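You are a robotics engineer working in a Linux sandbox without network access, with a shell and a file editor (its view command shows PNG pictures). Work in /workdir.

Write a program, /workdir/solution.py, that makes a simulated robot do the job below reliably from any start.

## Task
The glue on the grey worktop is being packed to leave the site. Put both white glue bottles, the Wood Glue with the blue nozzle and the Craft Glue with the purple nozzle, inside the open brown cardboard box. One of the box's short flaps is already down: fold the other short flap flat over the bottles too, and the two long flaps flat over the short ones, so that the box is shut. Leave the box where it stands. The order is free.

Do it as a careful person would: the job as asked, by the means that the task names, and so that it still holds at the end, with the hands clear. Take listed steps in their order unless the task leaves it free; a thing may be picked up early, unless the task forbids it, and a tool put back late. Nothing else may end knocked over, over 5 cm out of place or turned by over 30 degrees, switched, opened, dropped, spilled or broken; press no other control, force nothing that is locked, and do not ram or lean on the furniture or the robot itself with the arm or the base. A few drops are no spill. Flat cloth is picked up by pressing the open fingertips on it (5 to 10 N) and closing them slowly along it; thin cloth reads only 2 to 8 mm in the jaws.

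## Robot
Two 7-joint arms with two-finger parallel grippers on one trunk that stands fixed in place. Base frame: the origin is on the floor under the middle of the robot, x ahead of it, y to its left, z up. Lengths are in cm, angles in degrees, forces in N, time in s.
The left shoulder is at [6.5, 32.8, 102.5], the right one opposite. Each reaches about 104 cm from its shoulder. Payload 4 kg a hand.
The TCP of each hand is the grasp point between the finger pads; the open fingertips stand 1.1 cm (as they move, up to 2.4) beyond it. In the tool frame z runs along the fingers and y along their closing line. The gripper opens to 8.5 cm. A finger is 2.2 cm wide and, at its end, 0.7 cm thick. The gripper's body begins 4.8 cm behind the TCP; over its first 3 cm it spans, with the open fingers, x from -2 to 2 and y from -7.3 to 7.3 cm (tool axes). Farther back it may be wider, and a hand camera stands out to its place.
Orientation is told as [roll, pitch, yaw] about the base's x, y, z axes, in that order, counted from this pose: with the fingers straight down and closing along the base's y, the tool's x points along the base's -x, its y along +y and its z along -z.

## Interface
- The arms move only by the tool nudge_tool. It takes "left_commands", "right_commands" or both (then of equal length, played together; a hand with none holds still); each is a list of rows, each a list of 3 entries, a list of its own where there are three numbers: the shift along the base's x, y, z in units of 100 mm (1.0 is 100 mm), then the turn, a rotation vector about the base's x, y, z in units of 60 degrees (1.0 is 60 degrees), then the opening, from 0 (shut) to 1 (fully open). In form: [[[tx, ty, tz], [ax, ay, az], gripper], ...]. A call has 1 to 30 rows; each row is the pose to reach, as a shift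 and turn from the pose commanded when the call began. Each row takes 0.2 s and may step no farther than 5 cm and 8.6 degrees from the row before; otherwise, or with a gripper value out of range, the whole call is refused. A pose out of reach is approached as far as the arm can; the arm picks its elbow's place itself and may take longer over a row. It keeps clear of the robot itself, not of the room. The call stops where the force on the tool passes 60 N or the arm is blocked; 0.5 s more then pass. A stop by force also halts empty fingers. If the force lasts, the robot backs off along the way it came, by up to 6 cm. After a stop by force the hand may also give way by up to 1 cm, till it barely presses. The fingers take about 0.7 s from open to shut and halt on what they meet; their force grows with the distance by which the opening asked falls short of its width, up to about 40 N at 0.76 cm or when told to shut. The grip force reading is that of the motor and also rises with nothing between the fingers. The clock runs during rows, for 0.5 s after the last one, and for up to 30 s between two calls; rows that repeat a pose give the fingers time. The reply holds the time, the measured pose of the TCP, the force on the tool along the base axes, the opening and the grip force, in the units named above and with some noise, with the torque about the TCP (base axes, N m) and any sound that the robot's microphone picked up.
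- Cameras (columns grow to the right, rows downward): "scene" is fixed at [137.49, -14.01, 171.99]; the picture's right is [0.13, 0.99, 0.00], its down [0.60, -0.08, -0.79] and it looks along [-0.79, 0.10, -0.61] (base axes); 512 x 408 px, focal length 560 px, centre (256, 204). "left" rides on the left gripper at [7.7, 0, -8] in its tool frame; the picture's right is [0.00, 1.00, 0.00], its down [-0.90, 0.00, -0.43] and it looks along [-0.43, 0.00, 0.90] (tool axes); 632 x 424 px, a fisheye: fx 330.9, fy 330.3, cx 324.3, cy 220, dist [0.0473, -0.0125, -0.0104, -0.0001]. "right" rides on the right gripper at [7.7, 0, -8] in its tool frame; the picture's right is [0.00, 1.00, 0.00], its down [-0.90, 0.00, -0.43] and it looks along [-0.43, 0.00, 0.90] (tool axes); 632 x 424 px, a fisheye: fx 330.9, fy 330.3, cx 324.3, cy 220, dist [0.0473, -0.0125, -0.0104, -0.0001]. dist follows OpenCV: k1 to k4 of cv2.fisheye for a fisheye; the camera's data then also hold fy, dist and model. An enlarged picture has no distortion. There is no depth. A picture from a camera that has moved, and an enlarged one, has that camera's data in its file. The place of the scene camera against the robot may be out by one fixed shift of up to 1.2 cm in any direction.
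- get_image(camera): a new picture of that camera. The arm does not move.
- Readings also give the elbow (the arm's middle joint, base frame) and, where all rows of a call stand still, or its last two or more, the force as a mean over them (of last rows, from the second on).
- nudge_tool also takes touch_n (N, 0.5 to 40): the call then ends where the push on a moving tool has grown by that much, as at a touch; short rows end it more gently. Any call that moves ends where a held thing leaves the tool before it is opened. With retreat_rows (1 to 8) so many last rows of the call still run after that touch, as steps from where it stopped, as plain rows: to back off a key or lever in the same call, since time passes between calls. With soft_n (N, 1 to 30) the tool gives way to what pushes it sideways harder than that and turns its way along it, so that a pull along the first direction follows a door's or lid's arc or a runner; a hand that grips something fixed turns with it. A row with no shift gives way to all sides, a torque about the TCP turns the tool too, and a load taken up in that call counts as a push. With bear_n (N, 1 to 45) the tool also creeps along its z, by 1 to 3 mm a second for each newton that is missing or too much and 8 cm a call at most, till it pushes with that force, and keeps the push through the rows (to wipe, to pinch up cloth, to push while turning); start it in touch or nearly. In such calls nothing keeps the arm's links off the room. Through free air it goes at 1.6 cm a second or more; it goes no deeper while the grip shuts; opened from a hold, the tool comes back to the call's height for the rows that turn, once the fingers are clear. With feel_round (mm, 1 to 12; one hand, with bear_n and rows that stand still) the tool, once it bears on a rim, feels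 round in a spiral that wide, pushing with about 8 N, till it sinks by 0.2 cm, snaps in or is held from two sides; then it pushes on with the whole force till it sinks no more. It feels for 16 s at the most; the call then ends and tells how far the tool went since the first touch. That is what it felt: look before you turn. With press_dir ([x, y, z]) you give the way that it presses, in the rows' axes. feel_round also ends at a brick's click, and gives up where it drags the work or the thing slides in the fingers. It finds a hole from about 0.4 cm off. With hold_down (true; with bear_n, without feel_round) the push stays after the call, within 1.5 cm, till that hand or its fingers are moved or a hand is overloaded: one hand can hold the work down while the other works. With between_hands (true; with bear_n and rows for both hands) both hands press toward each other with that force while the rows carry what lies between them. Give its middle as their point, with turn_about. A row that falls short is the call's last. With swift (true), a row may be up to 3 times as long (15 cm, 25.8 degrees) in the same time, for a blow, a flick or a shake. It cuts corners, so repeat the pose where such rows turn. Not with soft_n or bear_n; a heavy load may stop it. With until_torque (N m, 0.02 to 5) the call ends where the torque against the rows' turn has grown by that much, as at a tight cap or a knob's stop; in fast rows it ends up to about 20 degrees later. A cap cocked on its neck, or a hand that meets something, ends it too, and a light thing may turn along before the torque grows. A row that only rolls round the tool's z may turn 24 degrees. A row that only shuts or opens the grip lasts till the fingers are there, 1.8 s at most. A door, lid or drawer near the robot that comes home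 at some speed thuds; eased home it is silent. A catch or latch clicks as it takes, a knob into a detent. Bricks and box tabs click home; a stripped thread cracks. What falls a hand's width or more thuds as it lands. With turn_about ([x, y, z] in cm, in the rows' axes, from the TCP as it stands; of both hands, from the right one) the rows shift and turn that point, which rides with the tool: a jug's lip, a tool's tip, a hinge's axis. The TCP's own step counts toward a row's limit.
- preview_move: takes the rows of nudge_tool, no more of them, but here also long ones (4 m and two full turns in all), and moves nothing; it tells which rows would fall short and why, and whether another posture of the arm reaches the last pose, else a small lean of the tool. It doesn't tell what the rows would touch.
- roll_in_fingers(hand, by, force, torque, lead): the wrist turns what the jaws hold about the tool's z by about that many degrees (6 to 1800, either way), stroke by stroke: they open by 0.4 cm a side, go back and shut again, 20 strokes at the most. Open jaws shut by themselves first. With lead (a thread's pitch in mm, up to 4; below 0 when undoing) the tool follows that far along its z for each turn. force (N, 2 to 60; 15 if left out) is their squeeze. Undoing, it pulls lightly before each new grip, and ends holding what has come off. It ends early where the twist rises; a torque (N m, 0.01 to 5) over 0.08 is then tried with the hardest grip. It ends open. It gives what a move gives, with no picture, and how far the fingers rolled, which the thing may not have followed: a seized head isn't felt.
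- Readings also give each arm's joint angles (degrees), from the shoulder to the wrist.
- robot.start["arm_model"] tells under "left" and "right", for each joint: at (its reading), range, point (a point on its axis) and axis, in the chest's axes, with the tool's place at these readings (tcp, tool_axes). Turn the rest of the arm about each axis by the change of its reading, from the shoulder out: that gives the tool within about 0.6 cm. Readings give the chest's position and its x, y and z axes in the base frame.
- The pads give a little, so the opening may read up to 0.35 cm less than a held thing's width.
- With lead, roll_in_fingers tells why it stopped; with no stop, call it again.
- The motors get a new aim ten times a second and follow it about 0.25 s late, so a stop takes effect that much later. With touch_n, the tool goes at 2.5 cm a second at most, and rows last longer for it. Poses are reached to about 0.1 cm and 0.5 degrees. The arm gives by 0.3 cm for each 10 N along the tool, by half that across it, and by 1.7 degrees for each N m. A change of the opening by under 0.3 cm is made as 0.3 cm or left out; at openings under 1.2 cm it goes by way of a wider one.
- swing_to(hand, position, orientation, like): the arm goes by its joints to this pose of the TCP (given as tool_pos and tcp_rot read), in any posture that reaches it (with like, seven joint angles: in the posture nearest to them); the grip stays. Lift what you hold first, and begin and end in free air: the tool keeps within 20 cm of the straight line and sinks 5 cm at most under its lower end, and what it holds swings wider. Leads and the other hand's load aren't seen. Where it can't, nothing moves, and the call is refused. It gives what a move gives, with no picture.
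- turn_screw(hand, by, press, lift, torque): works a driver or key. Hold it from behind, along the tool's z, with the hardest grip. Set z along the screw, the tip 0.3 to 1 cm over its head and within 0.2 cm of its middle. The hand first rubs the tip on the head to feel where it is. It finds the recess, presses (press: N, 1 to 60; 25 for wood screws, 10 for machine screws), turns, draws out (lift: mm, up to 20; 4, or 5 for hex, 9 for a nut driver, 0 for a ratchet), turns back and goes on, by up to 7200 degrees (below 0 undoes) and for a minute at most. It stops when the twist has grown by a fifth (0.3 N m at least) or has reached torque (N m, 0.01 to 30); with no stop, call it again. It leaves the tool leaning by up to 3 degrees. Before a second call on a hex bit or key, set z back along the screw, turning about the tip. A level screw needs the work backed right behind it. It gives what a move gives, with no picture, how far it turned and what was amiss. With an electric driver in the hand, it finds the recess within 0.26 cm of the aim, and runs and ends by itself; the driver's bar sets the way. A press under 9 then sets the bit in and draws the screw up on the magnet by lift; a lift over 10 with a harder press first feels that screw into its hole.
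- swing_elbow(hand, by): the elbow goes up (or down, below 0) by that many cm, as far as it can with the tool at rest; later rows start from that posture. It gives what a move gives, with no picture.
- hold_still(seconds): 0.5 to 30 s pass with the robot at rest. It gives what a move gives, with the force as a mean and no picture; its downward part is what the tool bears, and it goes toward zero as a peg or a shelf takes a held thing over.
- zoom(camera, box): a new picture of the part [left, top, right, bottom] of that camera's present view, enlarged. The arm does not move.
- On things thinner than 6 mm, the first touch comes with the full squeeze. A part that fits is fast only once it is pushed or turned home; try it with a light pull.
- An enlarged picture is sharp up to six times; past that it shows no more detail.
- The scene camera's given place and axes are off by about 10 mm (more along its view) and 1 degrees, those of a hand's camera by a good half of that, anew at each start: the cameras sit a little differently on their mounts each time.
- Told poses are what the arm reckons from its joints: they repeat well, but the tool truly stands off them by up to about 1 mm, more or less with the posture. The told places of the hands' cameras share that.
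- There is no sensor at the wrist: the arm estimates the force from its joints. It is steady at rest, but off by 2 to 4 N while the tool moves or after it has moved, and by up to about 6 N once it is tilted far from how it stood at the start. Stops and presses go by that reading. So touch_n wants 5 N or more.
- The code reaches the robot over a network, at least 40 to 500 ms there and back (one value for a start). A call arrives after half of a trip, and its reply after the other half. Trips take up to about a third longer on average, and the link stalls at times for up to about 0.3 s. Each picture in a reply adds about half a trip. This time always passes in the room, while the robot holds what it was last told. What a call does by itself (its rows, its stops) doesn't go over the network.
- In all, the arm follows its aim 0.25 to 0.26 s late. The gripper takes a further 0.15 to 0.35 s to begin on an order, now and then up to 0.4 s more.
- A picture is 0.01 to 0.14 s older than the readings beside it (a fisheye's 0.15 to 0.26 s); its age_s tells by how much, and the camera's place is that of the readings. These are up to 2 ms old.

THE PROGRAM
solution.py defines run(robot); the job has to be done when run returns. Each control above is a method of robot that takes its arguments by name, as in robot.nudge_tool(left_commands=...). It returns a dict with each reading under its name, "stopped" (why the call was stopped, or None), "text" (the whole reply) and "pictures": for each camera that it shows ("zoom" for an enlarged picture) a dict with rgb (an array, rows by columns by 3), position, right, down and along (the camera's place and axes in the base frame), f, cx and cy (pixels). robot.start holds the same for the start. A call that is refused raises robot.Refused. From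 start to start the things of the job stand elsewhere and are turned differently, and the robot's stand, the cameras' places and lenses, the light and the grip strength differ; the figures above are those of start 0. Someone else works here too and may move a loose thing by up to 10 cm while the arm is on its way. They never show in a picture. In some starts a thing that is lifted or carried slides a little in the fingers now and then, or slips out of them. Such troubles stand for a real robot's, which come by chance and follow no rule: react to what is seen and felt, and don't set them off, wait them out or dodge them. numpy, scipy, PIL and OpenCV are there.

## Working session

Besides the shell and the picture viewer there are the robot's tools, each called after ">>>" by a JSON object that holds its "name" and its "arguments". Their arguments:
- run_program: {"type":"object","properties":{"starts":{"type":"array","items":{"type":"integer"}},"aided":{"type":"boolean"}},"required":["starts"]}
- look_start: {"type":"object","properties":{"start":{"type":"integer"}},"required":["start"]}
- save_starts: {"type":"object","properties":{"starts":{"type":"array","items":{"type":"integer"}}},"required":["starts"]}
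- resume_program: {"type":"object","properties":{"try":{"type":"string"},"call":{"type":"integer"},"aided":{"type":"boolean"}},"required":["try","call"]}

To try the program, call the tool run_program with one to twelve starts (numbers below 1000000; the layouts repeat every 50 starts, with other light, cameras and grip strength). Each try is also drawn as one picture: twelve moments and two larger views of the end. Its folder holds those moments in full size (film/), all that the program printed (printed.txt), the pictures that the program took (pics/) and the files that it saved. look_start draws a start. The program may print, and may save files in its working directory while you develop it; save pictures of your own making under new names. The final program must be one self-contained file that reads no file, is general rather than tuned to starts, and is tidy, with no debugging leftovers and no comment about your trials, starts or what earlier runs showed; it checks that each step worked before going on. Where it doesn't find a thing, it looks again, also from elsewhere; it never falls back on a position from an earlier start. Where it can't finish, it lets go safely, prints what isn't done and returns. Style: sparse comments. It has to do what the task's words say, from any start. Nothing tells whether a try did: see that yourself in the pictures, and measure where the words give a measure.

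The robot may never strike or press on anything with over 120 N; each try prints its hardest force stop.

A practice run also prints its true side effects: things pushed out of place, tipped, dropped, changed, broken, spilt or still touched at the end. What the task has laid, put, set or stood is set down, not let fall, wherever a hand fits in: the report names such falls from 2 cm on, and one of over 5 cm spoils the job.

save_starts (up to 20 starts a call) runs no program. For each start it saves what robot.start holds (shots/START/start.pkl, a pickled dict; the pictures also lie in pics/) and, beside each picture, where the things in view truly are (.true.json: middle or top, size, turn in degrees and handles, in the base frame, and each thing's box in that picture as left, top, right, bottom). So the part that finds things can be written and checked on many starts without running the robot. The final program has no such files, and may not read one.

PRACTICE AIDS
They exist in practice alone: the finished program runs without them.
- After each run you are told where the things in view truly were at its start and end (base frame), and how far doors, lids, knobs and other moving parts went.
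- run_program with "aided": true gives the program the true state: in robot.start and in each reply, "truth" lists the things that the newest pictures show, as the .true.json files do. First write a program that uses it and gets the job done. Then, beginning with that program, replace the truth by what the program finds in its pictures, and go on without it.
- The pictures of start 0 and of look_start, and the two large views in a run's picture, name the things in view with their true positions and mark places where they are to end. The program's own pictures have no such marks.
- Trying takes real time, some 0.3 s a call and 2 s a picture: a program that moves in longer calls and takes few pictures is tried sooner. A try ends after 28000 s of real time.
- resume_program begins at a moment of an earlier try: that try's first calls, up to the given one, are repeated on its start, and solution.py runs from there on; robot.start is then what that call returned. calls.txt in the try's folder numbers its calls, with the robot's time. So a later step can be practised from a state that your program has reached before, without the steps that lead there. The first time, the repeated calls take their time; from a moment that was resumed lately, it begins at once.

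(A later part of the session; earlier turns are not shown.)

```bash
cd /workdir/dev; cat p1_model.py
```

```text
"""Packs the two glue bottles into the cardboard box and folds its flaps shut.

Lengths are in cm and angles in degrees. A tool pose is [x, y, z, heading, tilt, roll]:
tilt 0 points the fingers down, roll 0 keeps the hand camera on top.
"""
import cv2
import numpy as np
from scipy import ndimage
from scipy.spatial.transform import Rotation

HANDS = ("left", "right")
CAMERAS = HANDS + ("scene",)
UP = np.array([0.0, 0.0, 1.0])
FINGERS_DOWN = np.diag([-1.0, 1.0, -1.0])
FULL_OPENING = 8.5
WRIST_BACK = 30.95
STRETCH = 71.1  # farthest that a wrist gets from its shoulder

WORKTOP = 90.0
CARD = 0.34
BOX_HALF = np.array([18.84, 13.83])
BOX_HEIGHT = 22.7
BOX_FLOOR = 0.6
# direction from the box's middle, hinge distance, hinge height, half width, length
FLAPS = np.array([[0, 18.7, 22.7, 13.13, 13.7], [90, 13.7, 23.13, 18.53, 13.6],
                  [-90, 13.7, 23.13, 18.53, 13.6], [180, 18.7, 22.7, 13.13, 13.7]])
FLAP_NAMES = ("short flap", "first long flap", "second long flap", "folded short flap")
FLAT, WIDE_OPEN, FULLY_OPEN = -90.0, 58.0, 60.0

CAP_HEIGHT = 14.0
CAP_RADIUS = 1.45
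BOTTLE_HALF = np.array([3.3, 2.1])


class Trouble(Exception):
    """A step could not be done."""


# ---------------------------------------------------------------- geometry

def unit(v):
    return v / np.maximum(np.linalg.norm(v, axis=-1, keepdims=True), 1e-9)


def dot(a, b):
    return (a * b).sum(-1)


def wrap(angle):
    return (angle + 180.0) % 360.0 - 180.0


def ramp(value, zero, one):
    return np.clip((value - zero) / (one - zero), 0, 1)


def level(heading):
    a = np.radians(heading)
    return np.stack([np.cos(a), np.sin(a), np.zeros_like(a)], -1)


def heading_of(v):
    return np.degrees(np.arctan2(v[..., 1], v[..., 0]))


def angle_between(a, b):
    return np.degrees(np.arccos(np.clip(dot(unit(a), unit(b)), -1, 1)))


def axes_of(pose):
    """The tool's axes, as columns."""
    a, t, r = (np.radians(pose[..., i]) for i in (3, 4, 5))
    ca, sa, ct, st = np.cos(a), np.sin(a), np.cos(t), np.sin(t)
    cr, sr = np.cos(r)[..., None], np.sin(r)[..., None]
    top = np.stack([ct * ca, ct * sa, st], -1)
    side = np.stack([sa, -ca, np.zeros_like(a)], -1)
    along = np.stack([st * ca, st * sa, -ct], -1)
    return np.stack([cr * top + sr * side, cr * side - sr * top, along], -1)


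def pose_of(position, axes, near=None):
    """The pose with these axes; of the ways to write it, the one closest to `near`."""
    pose = np.r_[position, heading_of(axes[:, 2]), angle_between(axes[:, 2], -UP), 0.0]
    if near is not None and pose[4] < 3:
        pose[3:5] = near[3], pose[4] * np.cos(np.radians(pose[3] - near[3]))
    plain = axes_of(pose)
    pose[5] = np.degrees(np.arctan2(axes[:, 0] @ plain[:, 1], axes[:, 0] @ plain[:, 0]))
    if near is None:
        return pose
    ways = np.array([pose, np.r_[position, pose[3] + 180, -pose[4], pose[5] + 180]])
    ways[:, 3:] = near[3:] + wrap(ways[:, 3:] - near[3:])
    return ways[np.argmin(np.abs(ways - near).sum(1))]


def shifted(pose, by):
    return pose + np.concatenate([by, np.zeros_like(by)], -1)


def backed(pose, by):
    return shifted(pose, -by * axes_of(pose)[..., 2])


def between(keys, counts):
    """Poses along straight legs between key poses, the first key left out."""
    legs = []
    for k, n in enumerate(counts):
        f = (np.arange(1, n + 1) / n)[:, None]
        legs.append(keys[..., k, None, :] * (1 - f) + keys[..., k + 1, None, :] * f)
    return np.concatenate(legs, -2)


def leg_lengths(keys, cm, degrees):
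    axes = Rotation.from_matrix(axes_of(keys))
    step = np.diff(keys, axis=0)
    turn = np.maximum(np.degrees((axes[1:] * axes[:-1].inv()).magnitude()),
                      0.6 * np.abs(step[:, 3:]).max(1))
    return np.maximum(np.linalg.norm(step[:, :3], axis=1) / cm, turn / degrees)


def gaps_to(pose, others, cm, degrees):
    """How far other poses are from a pose, in units of that shift or that turn."""
    turns = Rotation.from_matrix(axes_of(others) @ axes_of(pose).T).magnitude()
    return np.maximum(np.linalg.norm((others - pose)[..., :3], axis=-1) / cm, np.degrees(turns) / degrees)


def finely(keys, cm=1.5, degrees=3.0):
    return between(keys, np.maximum(np.ceil(leg_lengths(keys, cm, degrees)), 1).astype(int))


# ---------------------------------------------------------------- the robot

def fingertip(width):
    return 2.4 - 1.3 * (width / FULL_OPENING) ** 2.5


def hand_spheres(width):
    """Rows of x, y, z, radius in the tool frame; the first four are the finger pads."""
    k, tip = width / FULL_OPENING, fingertip(width)
    joint = np.array([1.8 + 4.3 * k, tip - 4.9])
    knuckle = np.array([4.8 + 0.9 * k ** 0.5, -6.3 - 2.2 * k])
    paired = [(0, width / 2 + 0.25, tip - 1.0, 1.1), (0, width / 2 + 0.25, tip - 2.6, 1.15),
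              (0, *joint, 1.4), (0, *(joint + knuckle) / 2, 1.35), (0, *knuckle, 1.35),
              (0, 1.0 + 0.25 * width, -4.6, 1.9), (0, 2.0, -7.2, 2.3),
              (5.9, 2.8, -15.2, 2.1), (-3.8, 1.2, -9.2, 1.9)]
    rows = [(x, s * y, z, r) for x, y, z, r in paired for s in (1, -1)]
    rows += [(8.0, 0, -9.8, 1.9), (5.3, 0, -11.3, 1.3), (-3.8, 0, -11.0, 1.9), (0, 0, -11.6, 4.0)]
    rows += [(0, 0, z, 3.9) for z in (-14.8, -18, -21.3, -24.6)]
    return np.array(rows + [(0, 0, -28, 4.5), (0, 0, -WRIST_BACK, 5.0)])


class Arm:
    def __init__(self, start, hand):
        model = start["arm_model"][hand]
        chest, origin = np.array(start["chest axes"]).T, np.array(start["chest position"])
        self.hand = hand
        self.side = 1 if hand == "left" else -1
        self.points = np.array(model["point"]) @ chest.T + origin
        self.joint_axes = unit(np.array(model["axis"]) @ chest.T)
        self.zero = np.radians(model["at"])
        self.range = np.radians(model["range"])
        self.tcp = chest @ model["tcp"] + origin
        self.tool = self.told_axes(start)
        self.shoulder = np.r_[self.points[0, :2], self.points[1, 2]]
        self.cross = np.array([np.cross(np.eye(3), a) for a in self.joint_axes])
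        self.pose = None
        self.read(start)

    def told_axes(self, reply):
        told = Rotation.from_euler("xyz", reply[self.hand + "_tcp_rot"], degrees=True)
        return told.as_matrix() @ FINGERS_DOWN

    def read(self, reply):
        self.q = np.radians(reply[self.hand + "_joint angles"])
        self.pose = pose_of(np.array(reply[self.hand + "_tool_pos"]), self.told_axes(reply), self.pose)
        self.width = float(np.clip(reply[self.hand + "_gripper_width"], 0, FULL_OPENING))

    def forward(self, q):
        """TCP, tool axes, joint points and joint axes for rows of joint angles."""
        n = len(q)
        sin, versin = np.sin(q - self.zero), 1 - np.cos(q - self.zero)
        turns = (np.eye(3) + sin[..., None, None] * self.cross
                 + versin[..., None, None] * (self.cross @ self.cross))
        points, axes = np.empty((n, 7, 3)), np.empty((n, 7, 3))
        points[:, 0], axes[:, 0], turn = self.points[0], self.joint_axes[0], turns[:, 0]
        for i in range(1, 7):
            flat = turn.reshape(-1, 3)
            points[:, i] = points[:, i - 1] + (flat @ (self.points[i] - self.points[i - 1])).reshape(n, 3)
            axes[:, i] = (flat @ self.joint_axes[i]).reshape(n, 3)
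            turn = turn @ turns[:, i]
        return points[:, 6] + turn @ (self.tcp - self.points[6]), turn @ self.tool, points, axes

    def step(self, q, position, axes):
        """The least joint motion toward a pose, which is how the arm itself moves."""
        tcp, now, points, joint_axes = self.forward(q)
        spin = axes @ now.transpose(0, 2, 1)
        spin = spin[:, [2, 0, 1], [1, 2, 0]] - spin[:, [1, 2, 0], [2, 0, 1]]
        error = np.concatenate([position - tcp, 15 * spin], 1)
        jac = np.concatenate([np.cross(joint_axes, tcp[:, None] - points), 30 * joint_axes], 2)
        move = (jac @ np.linalg.solve(jac.transpose(0, 2, 1) @ jac + 2 * np.eye(6), error[..., None]))[..., 0]
        return q + move / np.maximum(1, np.abs(move).max(1, keepdims=True) / 0.5), points[:, 3], error

    def follow(self, q, poses):
        """Joint angles and elbow places along each of a batch of paths."""
        axes = axes_of(poses)
        q = np.broadcast_to(q, (len(poses), 7))
        joints, elbows = [], []
        for t in range(poses.shape[1]):
            q, elbow, _ = self.step(q, poses[:, t, :3], axes[:, t])
            joints.append(q)
            elbows.append(elbow)
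        return np.stack(joints, 1), np.stack(elbows[1:] + [self.forward(q)[2][:, 3]], 1)

    def roomy_posture(self, pose):
        """The elbow-up posture for a pose that leaves the joints most room."""
        q = np.random.default_rng(0).uniform(*self.range.T, (200, 7)) * 0.6
        for _ in range(40):
            q, elbow, error = self.step(q, pose[:3], axes_of(pose)[None])
            q = np.clip(q, *self.range.T)
        outward = self.side * np.cross(level(pose[3]), elbow - self.shoulder)[:, 2]
        cost = ((q ** 2 * [1, 0, 1, 0, 1, 0, 0.3]).sum(1) + ((outward - 3) / 15) ** 2
                - 0.1 * elbow[:, 2] + 10 * np.linalg.norm(error, axis=1))
        return q[np.argmin(cost)]

    def spheres(self):
        """The arm as it hides things from a camera."""
        points = self.forward(self.q[None])[2][0]
        hand = hand_spheres(self.width)
        hand[:, :3] = self.pose[:3] + hand[:, :3] @ axes_of(self.pose).T
        links = between(np.array([self.shoulder, points[3], points[5]]), [10, 10])
        return np.vstack([hand + [0, 0, 0, 0.3], np.c_[links, np.full(len(links), 6.5)]])

    def capsules(self):
        tcp, axes, points, _ = (v[0] for v in self.forward(self.q[None]))
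        return [(self.shoulder, points[3], 7.0), (points[3], points[5], 7.0),
                (points[5], tcp - 5 * axes[:, 2], 10.0)]


# ---------------------------------------------------------------- the things

class Box:
    def __init__(self, x, y, yaw, angles=(30.0, 45.0, 45.0, FLAT)):
        self.origin = np.array([x, y, WORKTOP])
        self.yaw = yaw
        self.angles = np.array(angles, float)
        self.axes = np.column_stack([level(yaw), level(yaw + 90), UP])
        self._slabs = None

    def values(self):
        return np.r_[self.origin[:2], self.yaw, self.angles]

    def with_angle(self, flap, angle):
        other = Box(*self.values()[:3], self.angles)
        other.angles[flap] = angle
        return other

    def flat(self, flap):
        return self.angles[flap] < FLAT + 4

    def local(self, points):
        return (points - self.origin) @ self.axes

    def place(self, u, v, height):
        return self.origin + np.stack(np.broadcast_arrays(u, v, height), -1) @ self.axes.T

    def opening(self):
        return self.place((FLAPS[3, 4] - FLAPS[3, 1] + BOX_HALF[0]) / 2, 0.0, BOX_HEIGHT)

    def holds(self, points):
        local = self.local(points)
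        return (np.abs(local[..., :2]) < BOX_HALF).all(-1) & (local[..., 2] < BOX_HEIGHT - 2)

    def support(self, points):
        """The height of what lies under the points: worktop, box bottom or folded flap."""
        u, v, height = np.moveaxis(self.local(points), -1, 0)
        over_box = (np.abs(u) < BOX_HALF[0]) & (np.abs(v) < BOX_HALF[1])
        over_flap = (height > BOX_HEIGHT) & (u < FLAPS[3, 4] - FLAPS[3, 1] + 1)
        return WORKTOP + over_box * np.where(over_flap, BOX_HEIGHT + CARD, BOX_FLOOR)

    def flap_frame(self, flap, angle):
        """Middle of the hinge, and the directions along it, up the flap and out of its outer face."""
        direction, distance, height = FLAPS[flap, :3]
        out, a = level(self.yaw + direction), np.radians(angle)[..., None]
        return (self.origin + distance * out + height * UP, np.cross(UP, out),
                out * np.sin(a) + UP * np.cos(a), out * np.cos(a) - UP * np.sin(a))

    def slabs(self):
        """Middles, axes and half sizes of the four flaps and of the body."""
        if self._slabs is None:
            hinges, along, up, out = np.stack([self.flap_frame(f, self.angles[f]) for f in range(4)], 1)
            self._slabs = (np.vstack([hinges + up * FLAPS[:, 4:] / 2, self.origin + BOX_HEIGHT / 2 * UP]),
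                           np.concatenate([np.stack([along, up, out], -1), self.axes[None]]),
                           np.vstack([np.c_[FLAPS[:, 3], FLAPS[:, 4] / 2, [CARD / 2] * 4], [*BOX_HALF, BOX_HEIGHT / 2]]))
        return self._slabs

    def first_hit(self, eye, rays, skip=None):
        """How far each ray goes before it meets a flap, a wall or the bottom."""
        middles, frames, halves = self.slabs()
        start = np.einsum("ki,kij->kj", eye - middles, frames)
        way = np.einsum("...i,kij->...kj", rays, frames)
        way = np.where(np.abs(way) < 1e-9, 1e-9, way)
        entry, leave = (-np.sign(way) * halves - start) / way, (np.sign(way) * halves - start) / way
        first, last = entry.max(-1), leave.min(-1)
        meets = (first < last) & (last > 0)
        through_top = (first[..., 4] < 0) | (first[..., 4] == entry[..., 4, 2])
        first[..., 4] = np.where(through_top, last[..., 4], first[..., 4])
        return np.where(meets & (np.arange(5) != skip), first, 1e4).min(-1)

    def flap_distance(self, flap, x, y, z, angle):
        direction, distance, height, half, length = FLAPS[flap].tolist()
        c, s = level(self.yaw + direction)[:2].tolist()
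        x, y = x - float(self.origin[0]), y - float(self.origin[1])
        out, z = c * x + s * y - distance, z - (WORKTOP + height)
        a = np.radians(angle).astype(x.dtype)
        radial, normal = out * np.sin(a) + z * np.cos(a), out * np.cos(a) - z * np.sin(a)
        radial = np.maximum(np.abs(radial - length / 2) - length / 2, 0)
        beside = np.maximum(np.abs(c * y - s * x) - half, 0)
        return np.sqrt(radial * radial + normal * normal + beside * beside) - CARD / 2

    def distance(self, x, y, z, skip=None):
        c, s = self.axes[:2, 0].tolist()
        dx, dy = x - float(self.origin[0]), y - float(self.origin[1])
        u = np.abs(c * dx + s * dy) - float(FLAPS[0, 1])
        v = np.abs(c * dy - s * dx) - float(FLAPS[1, 1])
        inside = np.minimum(np.maximum(u, v), 0)
        u, v, above = np.maximum(u, 0), np.maximum(v, 0), np.maximum(z - (WORKTOP + BOX_HEIGHT + 0.3), 0)
        nearest = np.sqrt(u * u + v * v + inside * inside + above * above) - CARD / 2
        for flap in range(4):
            if flap != skip:
                nearest = np.minimum(nearest, self.flap_distance(flap, x, y, z, self.angles[flap]))
        return nearest


class Bottle:
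    """A bottle by the middle of its cap and the direction in which its nozzle points."""

    def __init__(self, cap, axis=UP):
        self.cap, self.axis = np.array(cap, float), unit(np.array(axis, float))

    def at(self, height):
        return self.cap + (height - CAP_HEIGHT) * self.axis

    def standing(self):
        return self.axis[2] > 0.85

    def capsules(self):
        return [(self.at(2.5), self.at(9.0), 3.3), (self.at(12.0), self.at(16.2), 1.6)]

    def spheres(self):
        a = unit(np.cross(self.axis, UP if abs(self.axis[2]) < 0.7 else level(0.0)))
        b = np.cross(self.axis, a)
        rim = [np.r_[self.at(1.2) + 1.9 * d, 1.6] for d in (a, b, -a, -b)]
        return np.array(rim + [np.r_[self.at(h), r] for h, r in ((3.3, 3.3), (6.3, 3.3), (9.2, 3.2), (16.2, 1.3))])


class World:
    """What a moving arm has to keep clear of."""

    def __init__(self, box, capsules=(), worktop=None):
        self.box, self.capsules, self.worktop = box, list(capsules), worktop

    def plus(self, capsules):
        return World(self.box, self.capsules + list(capsules), self.worktop)

    def distance(self, points, skip=None):
        """For points laid out as [..., xyz, n]; the worktop itself is left out."""
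        x, y, z = (np.ascontiguousarray(points[..., i, :], np.float32) for i in range(3))
        nearest = self.box.distance(x, y, z, skip)
        for a, b, radius in self.capsules:
            low, high = (np.minimum(a, b) - radius - 9).tolist(), (np.maximum(a, b) + radius + 9).tolist()
            near = np.nonzero((x > low[0]) & (x < high[0]) & (y > low[1]) & (y < high[1]) & (z < high[2]))
            p = np.stack([x[near], y[near], z[near]], -1) - a
            p -= np.clip(p @ (b - a) / ((b - a) @ (b - a)), 0, 1)[:, None] * (b - a)
            nearest[near] = np.minimum(nearest[near], np.sqrt(np.einsum("ij,ij->i", p, p)) - radius)
        return nearest
```

```bash
cd /workdir/dev; cat p2_plan.py
```

```text
# ---------------------------------------------------------------- planning

class Score:
    """Residuals of a batch of candidates; a fault of 1 or more rules one out."""

    def __init__(self, n):
        self.parts, self.fault = [], np.zeros(n)

    def cost(self, residual):
        self.parts.append(residual.reshape(len(self.fault), -1).astype(np.float32))

    def limit(self, excess, room, weight=1.0):
        x = np.maximum(excess / room, 0).reshape(len(self.fault), -1)
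        self.cost(weight * (x + 5 * np.maximum(x - 0.7, 0)))
        self.fault = np.maximum(self.fault, x.max(1))

    def residuals(self):
        return np.concatenate(self.parts, 1)

    def total(self):
        return sum(np.einsum("ij,ij->i", p, p) for p in self.parts)


def optimise(judge, seeds, scale, keep=8, rounds=18):
    """Levenberg-Marquardt from the best seeds; gives values, cost and fault of the best result."""
    size = seeds.shape[1]
    cost = np.concatenate([judge(seeds[i:i + 300]).total() for i in range(0, len(seeds), 300)])
    order = np.argsort(cost)[:keep]
    best, cost, damping = seeds[order], cost[order], np.full(len(order), 3.0)
    probes = np.vstack([np.zeros(size), 0.02 * np.diag(scale)])
    factors = np.array([0.1, 0.5, 3.0, 30.0])
    for turn in range(rounds):
        n, rows, before = len(best), np.arange(len(best)), cost
        r = judge((best[:, None] + probes).reshape(-1, size)).residuals().reshape(n, size + 1, -1)
        jac = (r[:, 1:] - r[:, :1]) / 0.02
        normal = (jac @ jac.transpose(0, 2, 1)).astype(float)
        slope = (jac @ r[:, 0, :, None]).astype(float)
        tries = damping[:, None] * factors
        steps = np.linalg.solve(normal[:, None] + tries[..., None, None] * np.eye(size), -slope[:, None])[..., 0]
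        steps /= np.maximum(1, np.abs(steps).max(-1, keepdims=True) / 1.5)
        trials = best[:, None] + steps * scale
        costs = judge(trials.reshape(-1, size)).total().reshape(n, -1)
        pick = costs.argmin(1)
        better = costs[rows, pick] < cost
        best = np.where(better[:, None], trials[rows, pick], best)
        cost = np.minimum(costs[rows, pick], cost)
        damping = np.clip(np.where(better, tries[rows, pick], damping * 30), 0.05, 1e5)
        if turn > 3 and (before - cost).max() < 0.01 * cost.min():
            break
        if turn % 4 == 3 and n > 2:
            order = np.argsort(cost)[:max(2, n * 2 // 3)]
            best, cost, damping = best[order], cost[order], damping[order]
    fault = judge(best).fault
    k = np.argmin(cost + 1e3 * (fault >= 1))
    return best[k], cost[k], fault[k]


def carried(poses, spheres):
    """Base-frame middles of tool-frame spheres, as [candidate, step, xyz, sphere]."""
    axes, middles = axes_of(poses).astype(np.float32), spheres[..., :3].astype(np.float32)
    turned = axes.reshape(len(poses), -1, 3) @ np.swapaxes(middles, -1, -2)
    return turned.reshape(*poses.shape[:2], 3, -1) + poses[..., :3, None].astype(np.float32)


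def keep_clear(score, world, points, radii, margin=(3.0, 0.8), skip=None, floor=True):
    """margin: the gap that is wanted and the gap that is needed."""
    radii, (wanted, needed) = np.float32(radii), (np.float32(m) for m in margin)
    score.limit(wanted - (world.distance(points, skip) - radii), wanted - needed, 0.5)
    if floor:
        score.limit(0.8 - (points[..., 2, :] - radii - WORKTOP).min(-1), 0.8)
    if world.worktop is not None:
        score.limit(2.0 - (world.worktop.distance(points) - radii), 3.5, 0.8)


LINK_STOPS = np.array([0.0, 0.25, 0.45, 0.62, 0.8])


def link_spheres(arm, elbows, wrists):
    fore = elbows[..., None] + (wrists - elbows)[..., None] * LINK_STOPS
    upper = elbows[..., None] + (arm.shoulder - elbows)[..., None] * LINK_STOPS[1:3]
    return np.concatenate([fore, upper], -1), np.array([6.5, 5.0, 4.8, 4.8, 4.8, 5.5, 5.5])


def judge_arm(score, arm, q, poses, world):
    """Reach, joint ranges and links along the paths; gives the joint angles."""
    wrists = poses[..., :3] - WRIST_BACK * axes_of(poses)[..., 2]
    stretch = np.linalg.norm(wrists - arm.shoulder, axis=-1)
    score.limit(stretch - (STRETCH - 2.2), 2.2)
    score.limit(36.0 - stretch, 8.0)
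    joints, elbows = arm.follow(q, poses)
    beyond = np.maximum(joints - arm.range[:, 1], arm.range[:, 0] - joints)
    score.limit(np.degrees(beyond[..., [0, 1, 2, 4, 6]]) + 25, 21.0, 0.7)
    score.limit(np.degrees(beyond[..., 5]) + 12, 10.0, 0.7)
    score.cost(0.03 * np.maximum(20 - np.degrees(np.abs(joints[..., 5])), 0))
    score.cost(1.2 * np.diff(joints, axis=1))
    keep_clear(score, world, *link_spheres(arm, elbows, wrists), margin=(5.0, 1.5))
    return joints


def lead_in(arm, poses, steps=8):
    """Joint angles after a straight move to each of the poses."""
    keys = np.stack([np.broadcast_to(arm.pose, poses.shape), poses], 1)
    return arm.follow(arm.q, between(keys, [steps]))[0][:, -1]


def easing(world, pose, spheres, steps, margin):
    """Margins that begin at the gaps a hand already has."""
    gap = world.distance(carried(pose[None, None], spheres))[0] - spheres[:, 3]
    short = np.maximum(margin[1] + 0.6 - gap, 0) * np.linspace(1, 0, steps)[:, None]
    return margin[0] - short, margin[1] - short


def plan_transit(arm, world, goal, rng):
    """Key poses from the arm's present pose to the goal, or None."""
    spheres = hand_spheres(arm.width)

    def keys_of(vias):
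        ends = np.broadcast_to([arm.pose, goal], (len(vias), 2, 6))
        return np.concatenate([ends[:, :1], vias.reshape(len(vias), -1, 6), ends[:, 1:]], 1)

    def judge_poses(poses, stride):
        score = Score(len(poses))
        margin = easing(world, arm.pose, spheres, poses.shape[1], (3.5, 0.8))
        points = carried(poses, spheres)
        keep_clear(score, world, points, spheres[:, 3], margin)
        score.cost(0.05 * np.maximum(WORKTOP + 24 - (points[..., 2, :] - spheres[:, 3]).min(-1), 0))
        score.cost(0.08 * np.diff(poses, axis=1) * [1, 1, 1, 0.3, 0.3, 0.3])
        judge_arm(score, arm, arm.q, poses[:, stride - 1::stride], world)
        return score

    def judge(vias):
        return judge_poses(between(keys_of(vias), [12, 18, 12]), 3)

    straight = np.array([arm.pose, goal])
    present_fault = judge_poses(arm.pose[None, None], 1).fault[0] + 0.02
    if judge_poses(finely(straight, 1.0)[None], 1).fault[0] < np.clip(present_fault, 0.35, 0.8):
        return straight
    for n in (200, 600, 1200):
        seeds = np.empty((n, 2, 6))
        for k, end in enumerate(straight):
            f = rng.uniform(0, 0.4, (n, 1)) ** 1.5
            size = rng.uniform(0, 1, (n, 1))
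            seeds[:, k] = backed(end * (1 - f) + straight[1 - k] * f, size * rng.uniform(0, 22, (n, 1)))
            seeds[:, k] += size * rng.normal([0, 0, 10, 0, 8, 0], [6, 6, 7, 15, 12, 10], (n, 6))
        vias, _, _ = optimise(judge, seeds.reshape(n, -1), np.tile([4, 4, 4, 12, 12, 15], 2), n // 40, 14)
        keys = keys_of(vias[None])[0]
        if judge_poses(finely(keys)[None], 1).fault[0] < np.clip(present_fault, 1.0, 1.2):
            return keys
    return None


def plan_unfolding(arm, world, goal, rng):
    """Postures that lead from the arm's first posture to one with room to work."""
    last = arm.roomy_posture(goal)
    spheres = hand_spheres(FULL_OPENING)

    def judge(vias):
        ends = np.broadcast_to([arm.q, last], (len(vias), 2, 7))
        q = between(np.concatenate([ends[:, :1], vias.reshape(-1, 2, 7), ends[:, 1:]], 1), [8, 8, 8])
        tcp, axes, points, _ = (v.reshape(*q.shape[:2], *v.shape[1:]) for v in arm.forward(q.reshape(-1, 7)))
        hand = axes @ spheres[:, :3].T + tcp[..., None]
        score = Score(len(q))
        keep_clear(score, world, hand, spheres[:, 3], (8.0, 1.0))
        keep_clear(score, world, *link_spheres(arm, points[:, :, 3], points[:, :, 5]), margin=(8.0, 2.0))
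        score.limit(np.degrees(np.maximum(q - arm.range[:, 1], arm.range[:, 0] - q)) + 5, 6.0)
        score.cost(0.3 * np.maximum(arm.pose[2] + 2 - tcp[..., 2], 0))
        score.cost(0.1 * np.diff(tcp, axis=1))
        score.cost(3 * np.diff(q, axis=1, prepend=ends[:, :1]))
        return score

    line = np.r_[arm.q * 2 + last, arm.q + last * 2] / 3
    seeds = line + rng.normal(0, 0.3, (150, 14)) * np.linspace(0, 1, 150)[:, None]
    return np.vstack([optimise(judge, seeds, np.full(14, 0.2), 4, 12)[0].reshape(2, 7), last])


def plan_view(arm, world, target, rng, distance, pitch, aside=0.0, roll=0.0, baseline=0.0):
    """A pose, or two a baseline apart, whose camera sees the target: `pitch` from straight down."""
    bearing = heading_of(target - arm.shoulder)
    spheres = hand_spheres(arm.width)
    wish = np.array([distance, bearing + aside, pitch, roll])
    cameras = np.array([[7.7, arm.side * y, -8.0] for y in {0.0, baseline}])

    def poses_for(v):
        sight = level(v[:, 1]) * np.sin(np.radians(v[:, 2:3])) - UP * np.cos(np.radians(v[:, 2:3]))
        pose = np.column_stack([target - v[:, :1] * sight, v[:, 1], v[:, 2] + 20, v[:, 3]])
        return shifted(pose[:, None], -cameras @ axes_of(pose).transpose(0, 2, 1)), pose[:, :3]

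    def judge(v):
        poses, eyes = poses_for(v)
        score = Score(len(v))
        score.cost((v - wish) / [8, 25, 14, 20])
        keep_clear(score, world, carried(poses, spheres), spheres[:, 3], (7.0, 2.5))
        judge_arm(score, arm, lead_in(arm, poses[:, 0]), poses, world)
        if not world.box.holds(target - 3 * UP) or target[2] < WORKTOP + BOX_HEIGHT - 3:
            ray = target[:, None] + unit(eyes - target)[..., None] * np.arange(2.0, 36.0, 1.5)
            score.cost(np.maximum(3.5 - World(world.box).distance(ray), 0) * 0.4)
        return score

    seeds = wish + rng.normal(0, 1, (200, 4)) * [8, 30, 15, 5] * np.linspace(0, 1, 200)[:, None]
    v, cost, fault = optimise(judge, seeds, np.array([4.0, 10, 8, 10]), 4, 8)
    return (poses_for(v[None])[0][0], cost) if fault < 1 else ([], np.inf)


def grasp_effort(arm, world, caps):
    """How hard it would be for the arm to take a standing bottle at each of these places."""
    spheres, efforts = hand_spheres(6.5), []
    for aside, tilt in ((0, 30), (0, 42), (25, 38), (-25, 38), (45, 35), (-45, 35)):
        grasp = np.c_[caps, heading_of(caps - arm.shoulder) + aside, np.tile([tilt, 0], (len(caps), 1))]
        poses = np.stack([backed(grasp, 12), backed(grasp, 6), grasp, shifted(backed(grasp, 6), 12 * UP)], 1)
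        score = Score(len(caps))
        keep_clear(score, world, carried(poses, spheres), spheres[:, 3], (5.0, 1.0))
        judge_arm(score, arm, lead_in(arm, poses[:, 0]), poses, world)
        efforts.append(score.total() + (aside / 40) ** 2)
    return np.min(efforts, 0)


class Carry:
    """Taking a bottle with one arm and standing it in the box or at a spot on the worktop.

    A standing bottle is taken by its cap, a fallen one by its body. The values are the grasp's
    heading and tilt, the spot in the box's frame, the tool's turn on the way there and three
    poses in between.
    """
    SCALE = np.array([10, 6, 2.5, 2.5, 10, 4, 4] + [3, 3, 3, 10, 8] * 3, float)
    LEGS = [2, 8, 14, 10, 10, 2]
    HOVER, STANDOFF = 2.5, 11.0

    def __init__(self, arm, world, bottle, favoured=None, into_box=True, flip=False):
        self.arm, self.world, self.bottle = arm, world, bottle
        self.favoured, self.into_box, self.flip = favoured, into_box, flip
        self.by_cap = bottle.standing()
        self.holding = None
        self.values, self.cost, self.fault = None, np.inf, np.inf
        self.hold_width = 2 * (CAP_RADIUS if self.by_cap else BOTTLE_HALF[0])
        self.least_width = 2 * (CAP_RADIUS if self.by_cap else BOTTLE_HALF[1]) - 0.6
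        self.open_width = 6.5 if self.by_cap else FULL_OPENING

    def grasps(self, v):
        if self.holding is not None:
            return np.tile(self.holding, (len(v), 1))
        axis = self.bottle.axis
        pose = np.column_stack([np.zeros((len(v), 3)), v[:, :2], np.zeros(len(v))])
        plain, sign = axes_of(pose), -1 if self.flip else 1
        roll = np.degrees(np.arctan2(sign * plain[..., 1] @ axis, sign * plain[..., 0] @ axis))
        usual = 0 if self.by_cap else wrap(heading_of(self.bottle.cap - self.arm.shoulder) - heading_of(sign * axis))
        pose[:, 5] = usual + wrap(roll - usual)
        along = plain[..., 2]
        if self.by_cap:
            return shifted(pose, self.bottle.cap - 0.65 * (along @ axis)[:, None] * axis - 0.9 * along)
        slope, middle = np.abs(axes_of(pose)[:, 2, 1:2]), self.bottle.at(7.0)
        under = self.world.box.support(middle)
        if middle[2] < under + 4:
            middle[2] = under + BOTTLE_HALF[1] + 0.5 * (under > WORKTOP)
        return shifted(pose, middle + (0.3 + 2.0 * slope) * UP - 0.2 * along)

    def keys(self, v):
        """Key poses from the grasp to the set-down, and the bottle's turn between the two."""
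        grasp = self.grasps(v)
        down = grasp.copy()
        down[:, 3:] += v[:, 4:7]
        turn = axes_of(down) @ axes_of(grasp).transpose(0, 2, 1)
        middle = dot(turn, (self.bottle.at(7.0) - grasp[:, :3])[:, None])
        down[:, :3] = self.world.box.place(v[:, 2], v[:, 3], 7.0 + BOX_FLOOR * self.into_box) - middle
        vias = np.concatenate([v[:, 7:].reshape(-1, 3, 5), np.zeros((len(v), 3, 1))], 2)
        vias += np.stack([grasp, down, down], 1)
        ends = [grasp, shifted(grasp, self.HOVER * UP), shifted(down, self.HOVER * UP), down]
        return np.concatenate([np.stack(ends[:2], 1), vias, np.stack(ends[2:], 1)], 1), turn

    def judge_load(self, score, poses, grasp, down, turn):
        world, bottle = self.world, self.bottle
        spheres, radii = bottle.spheres()[:, :3], bottle.spheres()[:, 3]
        load = carried(poses, (spheres - grasp[:, None, :3]) @ axes_of(grasp))
        from_start, from_end = (np.linalg.norm(poses[..., :3] - e[:, None, :3], axis=-1) for e in (grasp, down))
        leaving = np.clip(1.5 - from_start / 10, 0, 1)[..., None]
        short = np.maximum(2.2 - (world.distance(spheres.T) - radii), 0) * leaving
        keep_clear(score, World(world.box, world.capsules), load, radii, (3.4 - short, 1.0 - short), floor=False)
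        lowest = (load[..., 2, :] - radii).min(-1) - WORKTOP
        score.limit(np.minimum(0.5 * np.minimum(from_start, from_end), 3) - 1 - lowest, 2.0, 0.6)
        if world.worktop is not None:
            short = np.maximum(2.0 - (world.worktop.distance(spheres.T) - radii), 0) * leaving
            score.limit(3.0 - short - (world.worktop.distance(load) - radii), 3.0, 0.8)
            # over the worktop, away from its edge, in case it slips
            foot = load[..., 4]
            outside = ramp((np.abs(world.box.local(foot)[..., :2]) - BOX_HALF).max(-1), -3, 3)
            score.cost(0.045 * outside * np.maximum(np.clip(4 + lowest, 0, 18) - world.worktop.from_edge(foot), 0))
        if self.by_cap:
            upward = dot(axes_of(poses)[..., 2, :], (bottle.axis @ axes_of(grasp))[:, None])
            score.limit(np.degrees(np.arccos(np.clip(upward, -1, 1))), 40.0, 0.6)
        score.limit(np.abs(turn @ bottle.axis - UP), 0.04)

    def judge(self, v, fine=False):
        keys, turn = self.keys(v)
        grasp, down = keys[:, 0], keys[:, -1]
        poses = finely(keys[0])[None] if fine else between(keys, self.LEGS)
        score, world = Score(len(v)), self.world
        shut, spread = hand_spheres(self.hold_width), hand_spheres(self.open_width)
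        keep_clear(score, world, carried(poses, shut), shut[:, 3], (3.0, 0.6))
        self.judge_load(score, poses, grasp, down, turn)
        score.limit(np.r_[1.0 if self.holding is None else -30.0, 2.0, 2.0] - v[:, 9::5], 1.0)
        score.cost(0.08 * np.diff(poses, axis=1) * [1, 1, 1, 0.3, 0.3, 0.3])
        free = [backed(down, d) for d in (0, 3, 6)]
        arm_path = [poses[:, ::1 if fine else 3], keys[:, -2:], free[-1][:, None]]
        q = self.arm.q
        if self.holding is None:
            approach = [backed(grasp, d) for d in np.linspace(self.STANDOFF, 0, 5)]
            free += approach
            arm_path.insert(0, np.stack(approach[::2], 1))
            q = lead_in(self.arm, approach[0])
            slant = angle_between(axes_of(grasp)[..., 2], -self.bottle.axis)
            if self.by_cap:
                score.limit(np.abs(slant - 35), 30.0 if self.into_box else 55.0, 1.2)
            else:
                score.limit(np.abs(axes_of(grasp)[:, 2, 1]), 0.42, 1.5)
                score.limit(np.abs(slant - 90) - 22, 22.0)
        keep_clear(score, world, carried(np.stack(free, 1), spread), spread[:, 3], (2.5, 0.3))
        judge_arm(score, self.arm, q, np.concatenate(arm_path, 1), world)
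        if self.into_box:
            score.limit(np.abs(v[:, 2:4]) - (BOX_HALF - 5), 2.0)
        else:
            score.limit(np.abs(v[:, 2:4] - self.favoured), 1.5)
        if self.favoured is not None:
            score.cost(0.3 * (v[:, 2:4] - self.favoured))
        return score

    def seeds(self, rng, n):
        box, shoulder = self.world.box, self.arm.shoulder
        v = np.zeros((n, len(self.SCALE)))
        v[:, 0] = heading_of(self.bottle.cap - shoulder) + rng.normal(0, 22 if self.by_cap else 35, n)
        v[:, 1] = rng.uniform(15, 52 if self.into_box else 85, n) if self.by_cap else rng.uniform(0, 45, n)
        v[:, 2:4] = rng.uniform([-5, -9], [13, 9], (n, 2)) if self.into_box else self.favoured
        grasp = self.grasps(v)
        spot = box.place(v[:, 2], v[:, 3], 0.0)
        v[:, 4] = heading_of(spot - shoulder) - grasp[:, 3] + rng.normal(0, 15, n)
        x, y, z = (self.bottle.axis @ axes_of(grasp)).T
        v[:, 5] = np.degrees(np.arccos(np.clip(-z, -1, 1))) - grasp[:, 4]
        v[:, 6] = wrap(np.degrees(np.arctan2(-y, x)) - grasp[:, 5])
        way = (spot - grasp[:, :3])[:, :2]
        if not self.into_box:
            v[:, 4] += rng.normal(0, 25, n)
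            bend, rise = rng.normal(0, 4, (n, 2)), rng.uniform(2, 7 if self.by_cap else 12, n)
            over_the_box = rng.random(n) < 0.3
            rise[over_the_box] += 33
            bend[over_the_box] -= unit((spot - shoulder)[over_the_box, :2]) * 12
            for k, f in enumerate((0.25, -0.35, -0.1)):
                v[:, 7 + 5 * k:12 + 5 * k] = np.column_stack([f * way + bend, rise, f * v[:, 4:6]])
            return v
        inward = unit((spot - shoulder)[:, :2])
        lift, lean = rng.uniform(25, 40, n), rng.uniform(0, 20, n)
        back = unit((shoulder - grasp[:, :3])[:, :2]) * rng.uniform(0, 22, (n, 1)) + rng.normal(0, 4, (n, 2))
        rise = np.maximum(lift * rng.uniform(0.5, 1, n) - (self.bottle.at(7.0)[2] - WORKTOP - 5), 3)
        v[:, 7:12] = np.column_stack([back, rise, np.zeros(n), lean])
        over = -unit(way) * rng.uniform(0, 22, (n, 1)) - inward * rng.uniform(0, 22, (n, 1))
        v[:, 12:17] = np.column_stack([over, lift, -v[:, 4] * rng.uniform(0, 0.4, n), lean])
        within = (box.opening() - spot)[:, :2] * rng.uniform(0, 1, (n, 1)) - inward * rng.uniform(0, 7, (n, 1))
        v[:, 17:22] = np.column_stack([within, rng.uniform(14, 27, n), np.zeros(n), lean / 2])
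        return v

    def solve(self, rng, n=900):
        seeds = self.seeds(rng, n) if n else self.values[None]
        if n and self.values is not None:
            seeds[0] = self.values
        self.values, self.cost, self.fault = optimise(self.judge, seeds, self.SCALE, max(1, n // 75), 22)
        if self.fault < 1:
            self.fault = self.judge(self.values[None], fine=True).fault[0]
        return self.fault < 1

    def path(self):
        return self.keys(self.values[None])[0][0]

    def bottle_at(self, pose):
        grasp = self.path()[0]
        turn = axes_of(pose) @ axes_of(grasp).T
        return Bottle(pose[:3] + turn @ (self.bottle.cap - grasp[:3]), turn @ self.bottle.axis)

    def delivered(self):
        return self.bottle_at(self.path()[-1])


class Drag:
    """Drawing a fallen bottle to where it can be gripped, with the shut fingers pressed on top of it.

    The values are the shift over the worktop, and the tool's heading, tilt and roll at either end.
    """
    SCALE = np.array([3, 3] + [10, 8, 15] * 2, float)

    def __init__(self, arm, world, bottle):
        self.arm, self.world, self.bottle = arm, world, bottle
        self.values, self.cost, self.fault = None, np.inf, np.inf

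    def keys(self, v):
        top = self.bottle.at(6.0) + np.clip(self.bottle.cap[2] - WORKTOP, *BOTTLE_HALF[::-1]) * UP
        pads = top + UP + np.c_[v[:, :2], np.zeros(len(v))][:, None] * [[0], [1]]
        ends = backed(np.concatenate([pads, v[:, 2:].reshape(-1, 2, 3)], 2), fingertip(0) - 1.0)
        over = shifted(ends, 3.5 * UP)
        return np.stack([backed(over[:, 0], 8), over[:, 0], ends[:, 0], ends[:, 1], over[:, 1]], 1)

    def judge(self, v):
        keys, score, world = self.keys(v), Score(len(v)), self.world
        poses, spheres = np.concatenate([keys[:, :1], between(keys, [3, 2, 10, 1])], 1), hand_spheres(0.0)
        fingers = spheres[:, 2] > -5
        keep_clear(score, world, carried(poses, spheres), spheres[:, 3], (2.5, np.where(fingers, -0.3, 0.6)))
        judge_arm(score, self.arm, lead_in(self.arm, poses[:, 0]), poses[:, ::2], world)
        score.limit(np.abs(v[:, 3::3]) - 35, 33.0)
        score.cost(np.c_[0.03 * v[:, :2], 0.02 * (v[:, 5:] - v[:, 2:5]), 0.01 * v[:, 4]])
        shift = np.c_[v[:, :2], np.zeros(len(v))]
        body = np.array([self.bottle.at(height) for height in (2.0, 7.0, 12.0, 16.0)]).T
        way = body + (shift[:, None] * np.linspace(0, 1, 9)[:, None])[..., None]
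        for gaps in (world.distance(way), world.worktop.distance(way)):
            score.limit(np.minimum(gaps[:, :1], 5.0) - gaps, 1.0, 0.5)
            score.cost(0.15 * np.maximum(9 - gaps[:, -1], 0))
        middle = way[:, -1, :, 1]
        inland = world.worktop.from_edge(middle)
        score.limit(np.minimum(world.worktop.from_edge(body[:, 1:2].T), 9) - inland, 3.0)
        score.cost(0.15 * np.maximum(12 - inland, 0))
        score.cost(0.2 * np.maximum(15 - world.distance(middle.T + 15 * UP[:, None]), 0))
        score.cost(0.2 * np.maximum(np.linalg.norm((middle - self.arm.shoulder)[:, :2], axis=1) - 58, 0))
        score.limit(6 - np.linalg.norm(shift, axis=1), 3.0)
        return score

    def solve(self, rng, n=900):
        v = np.zeros((n, 8))
        v[:, :2] = rng.normal(0, 12, (n, 2))
        bearing = heading_of(self.bottle.at(6.0) - self.arm.shoulder)
        v[:, 2:5] = v[:, 5:] = rng.uniform([bearing - 60, 5, -90], [bearing + 60, 65, 90], (n, 3))
        self.values, self.cost, self.fault = optimise(self.judge, v, self.SCALE, n // 75, 22)
        return self.fault < 1

    def path(self):
        return self.keys(self.values[None])[0]


def rank(plan):
    return plan.cost + 1e3 * (plan.fault >= 1)


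def best_of(plans, rng, n=900):
    for plan in plans:
        plan.solve(rng, n)
    return min(plans, key=rank)


class Stroke:
    """Pushing a flap from its present angle to another, with the shut fingers or one open finger.

    The finger bears on the flap's face or, where the arm cannot get behind it, across an edge.
    The values are, for each of four stages: the fingertip's place along the hinge and up the flap,
    and the tool's heading, tilt and roll.
    """
    SCALE = np.tile([1.5, 1.0, 10, 10, 15], 4).astype(float)
    RADIUS, STANDOFF = 1.1, 2.5

    def __init__(self, arm, world, flap, last, finger=0):
        self.arm, self.world, self.flap, self.finger = arm, world, flap, finger
        self.first, self.last = world.box.angles[flap], last
        self.width = FULL_OPENING if finger else 0.0
        self.tip = np.array([0, finger * (FULL_OPENING / 2 + 0.4), fingertip(self.width) - 1.0])
        self.values, self.cost, self.fault = None, np.inf, np.inf

    def contacts(self, v, steps):
        half, length = FLAPS[self.flap, 3:]
        stages = v.reshape(len(v), 4, 5)
        stages = np.concatenate([stages[:, :1], between(stages, [steps] * 3)], 1)
        angles = np.linspace(self.first, self.last, 3 * steps + 1)
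        hinge, along, up, out = self.world.box.flap_frame(self.flap, angles)
        out = out * np.sign(self.first - self.last)
        s, r = stages[..., 0], stages[..., 1]
        poses = np.concatenate([np.zeros_like(stages[..., :3]), stages[..., 2:]], -1)
        axes = axes_of(poses)
        d = axes[..., 2]
        rising = np.maximum(dot(d, out), 0)
        room = np.stack([half - np.abs(s), length - r])
        entering = np.maximum(np.stack([-np.sign(s) * (d @ along), -dot(d, up)]), 0.02)
        edge = np.argmin(room / entering, 0)[None]
        overlap, entering = (np.take_along_axis(a, edge, 0)[0] for a in (room, entering))
        purchase = np.maximum(entering / np.hypot(entering, rising), 0.3)
        off = np.clip(overlap / entering, 0, 4) * rising + (self.RADIUS + CARD / 2) / purchase
        poses[..., :3] = hinge + s[..., None] * along + r[..., None] * up + off[..., None] * out - axes @ self.tip
        # the finger comes in from beside the edge that it is to cross
        beside = np.where(edge[0, ..., None] == 0, np.sign(s)[..., None] * along, up)
        away = self.STANDOFF * unit(entering[..., None] * out + rising[..., None] * beside)
        before, after = shifted(poses[:, :1], away[:, :1]), shifted(poses[:, -1:], away[:, -1:])
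        return (np.concatenate([before, poses, after], 1), np.r_[angles[0], angles, angles[-1]],
                room.min(0), r, purchase)

    def judge(self, v, steps=5):
        poses, angles, overlap, lever, purchase = self.contacts(v, steps)
        score, world = Score(len(v)), self.world
        spheres = hand_spheres(self.width)
        fingers = spheres[:, 2] > -5
        points = carried(poses, spheres)
        margin = np.where(fingers, 1.0, 2.5), np.where(fingers, -0.1, 0.6)
        keep_clear(score, world, points, spheres[:, 3], margin, self.flap)
        rest = (np.arange(len(spheres)) > 3) | (spheres[:, 1] * self.finger < 0)
        gap = world.box.flap_distance(self.flap, *(points[..., i, rest] for i in range(3)), angles[:, None])
        score.limit(np.where(fingers, 0.2, 2.0)[rest] - (gap - spheres[rest, 3]), np.where(fingers, 0.9, 1.6)[rest], 0.5)
        score.limit(2.2 - overlap, 1.6)
        score.limit(10.0 - lever, 3.5)
        score.limit(1.0 - purchase, 0.55)
        if self.last <= FLAT:
            score.limit(poses[:, -2, 4] - 45, 25.0)
        score.cost(np.diff(v.reshape(-1, 4, 5), axis=1) * [0.15, 0.2, 0.02, 0.02, 0.015])
        score.cost(v[:, 4::5] * 0.004)
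        tallest = np.clip(0.0, *sorted([self.first, self.last]))
        swept = World(world.box.with_angle(self.flap, tallest), world.capsules, world.worktop)
        judge_arm(score, self.arm, lead_in(self.arm, poses[:, 0], 10), poses, swept)
        return score

    def solve(self, rng, n=900):
        half, length = FLAPS[self.flap, 3:]
        hinge = self.world.box.flap_frame(self.flap, np.float64(0))[0]
        v = np.empty((n, 4, 5))
        at_edge = rng.random(n) < 0.6
        v[..., 0] = np.where(at_edge, rng.choice([-1, 1], n) * (half - 1.6), rng.uniform(3 - half, half - 3, n))[:, None]
        v[..., 1] = length - 2.0
        f = np.linspace(0, 1, 4)
        turn = rng.uniform(-75, 75, (n, 1))
        v[..., 2] = heading_of(hinge - self.arm.shoulder) + turn * (1 - f * rng.uniform(0, 0.8, (n, 1)))
        v[..., 3] = rng.uniform(45, 105, (n, 1)) * (1 - f ** 2) + rng.uniform(35, 85, (n, 1)) * f ** 2
        v[..., 4] = rng.normal(80 * self.finger, 35, (n, 1))
        self.values, self.cost, self.fault = optimise(self.judge, v.reshape(n, -1), self.SCALE, n // 75, 22)
        if self.fault < 1:
            self.fault = self.judge(self.values[None], 12).fault[0]
        return self.fault < 1

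    def path(self):
        return self.contacts(self.values[None], 12)[0][0]
```

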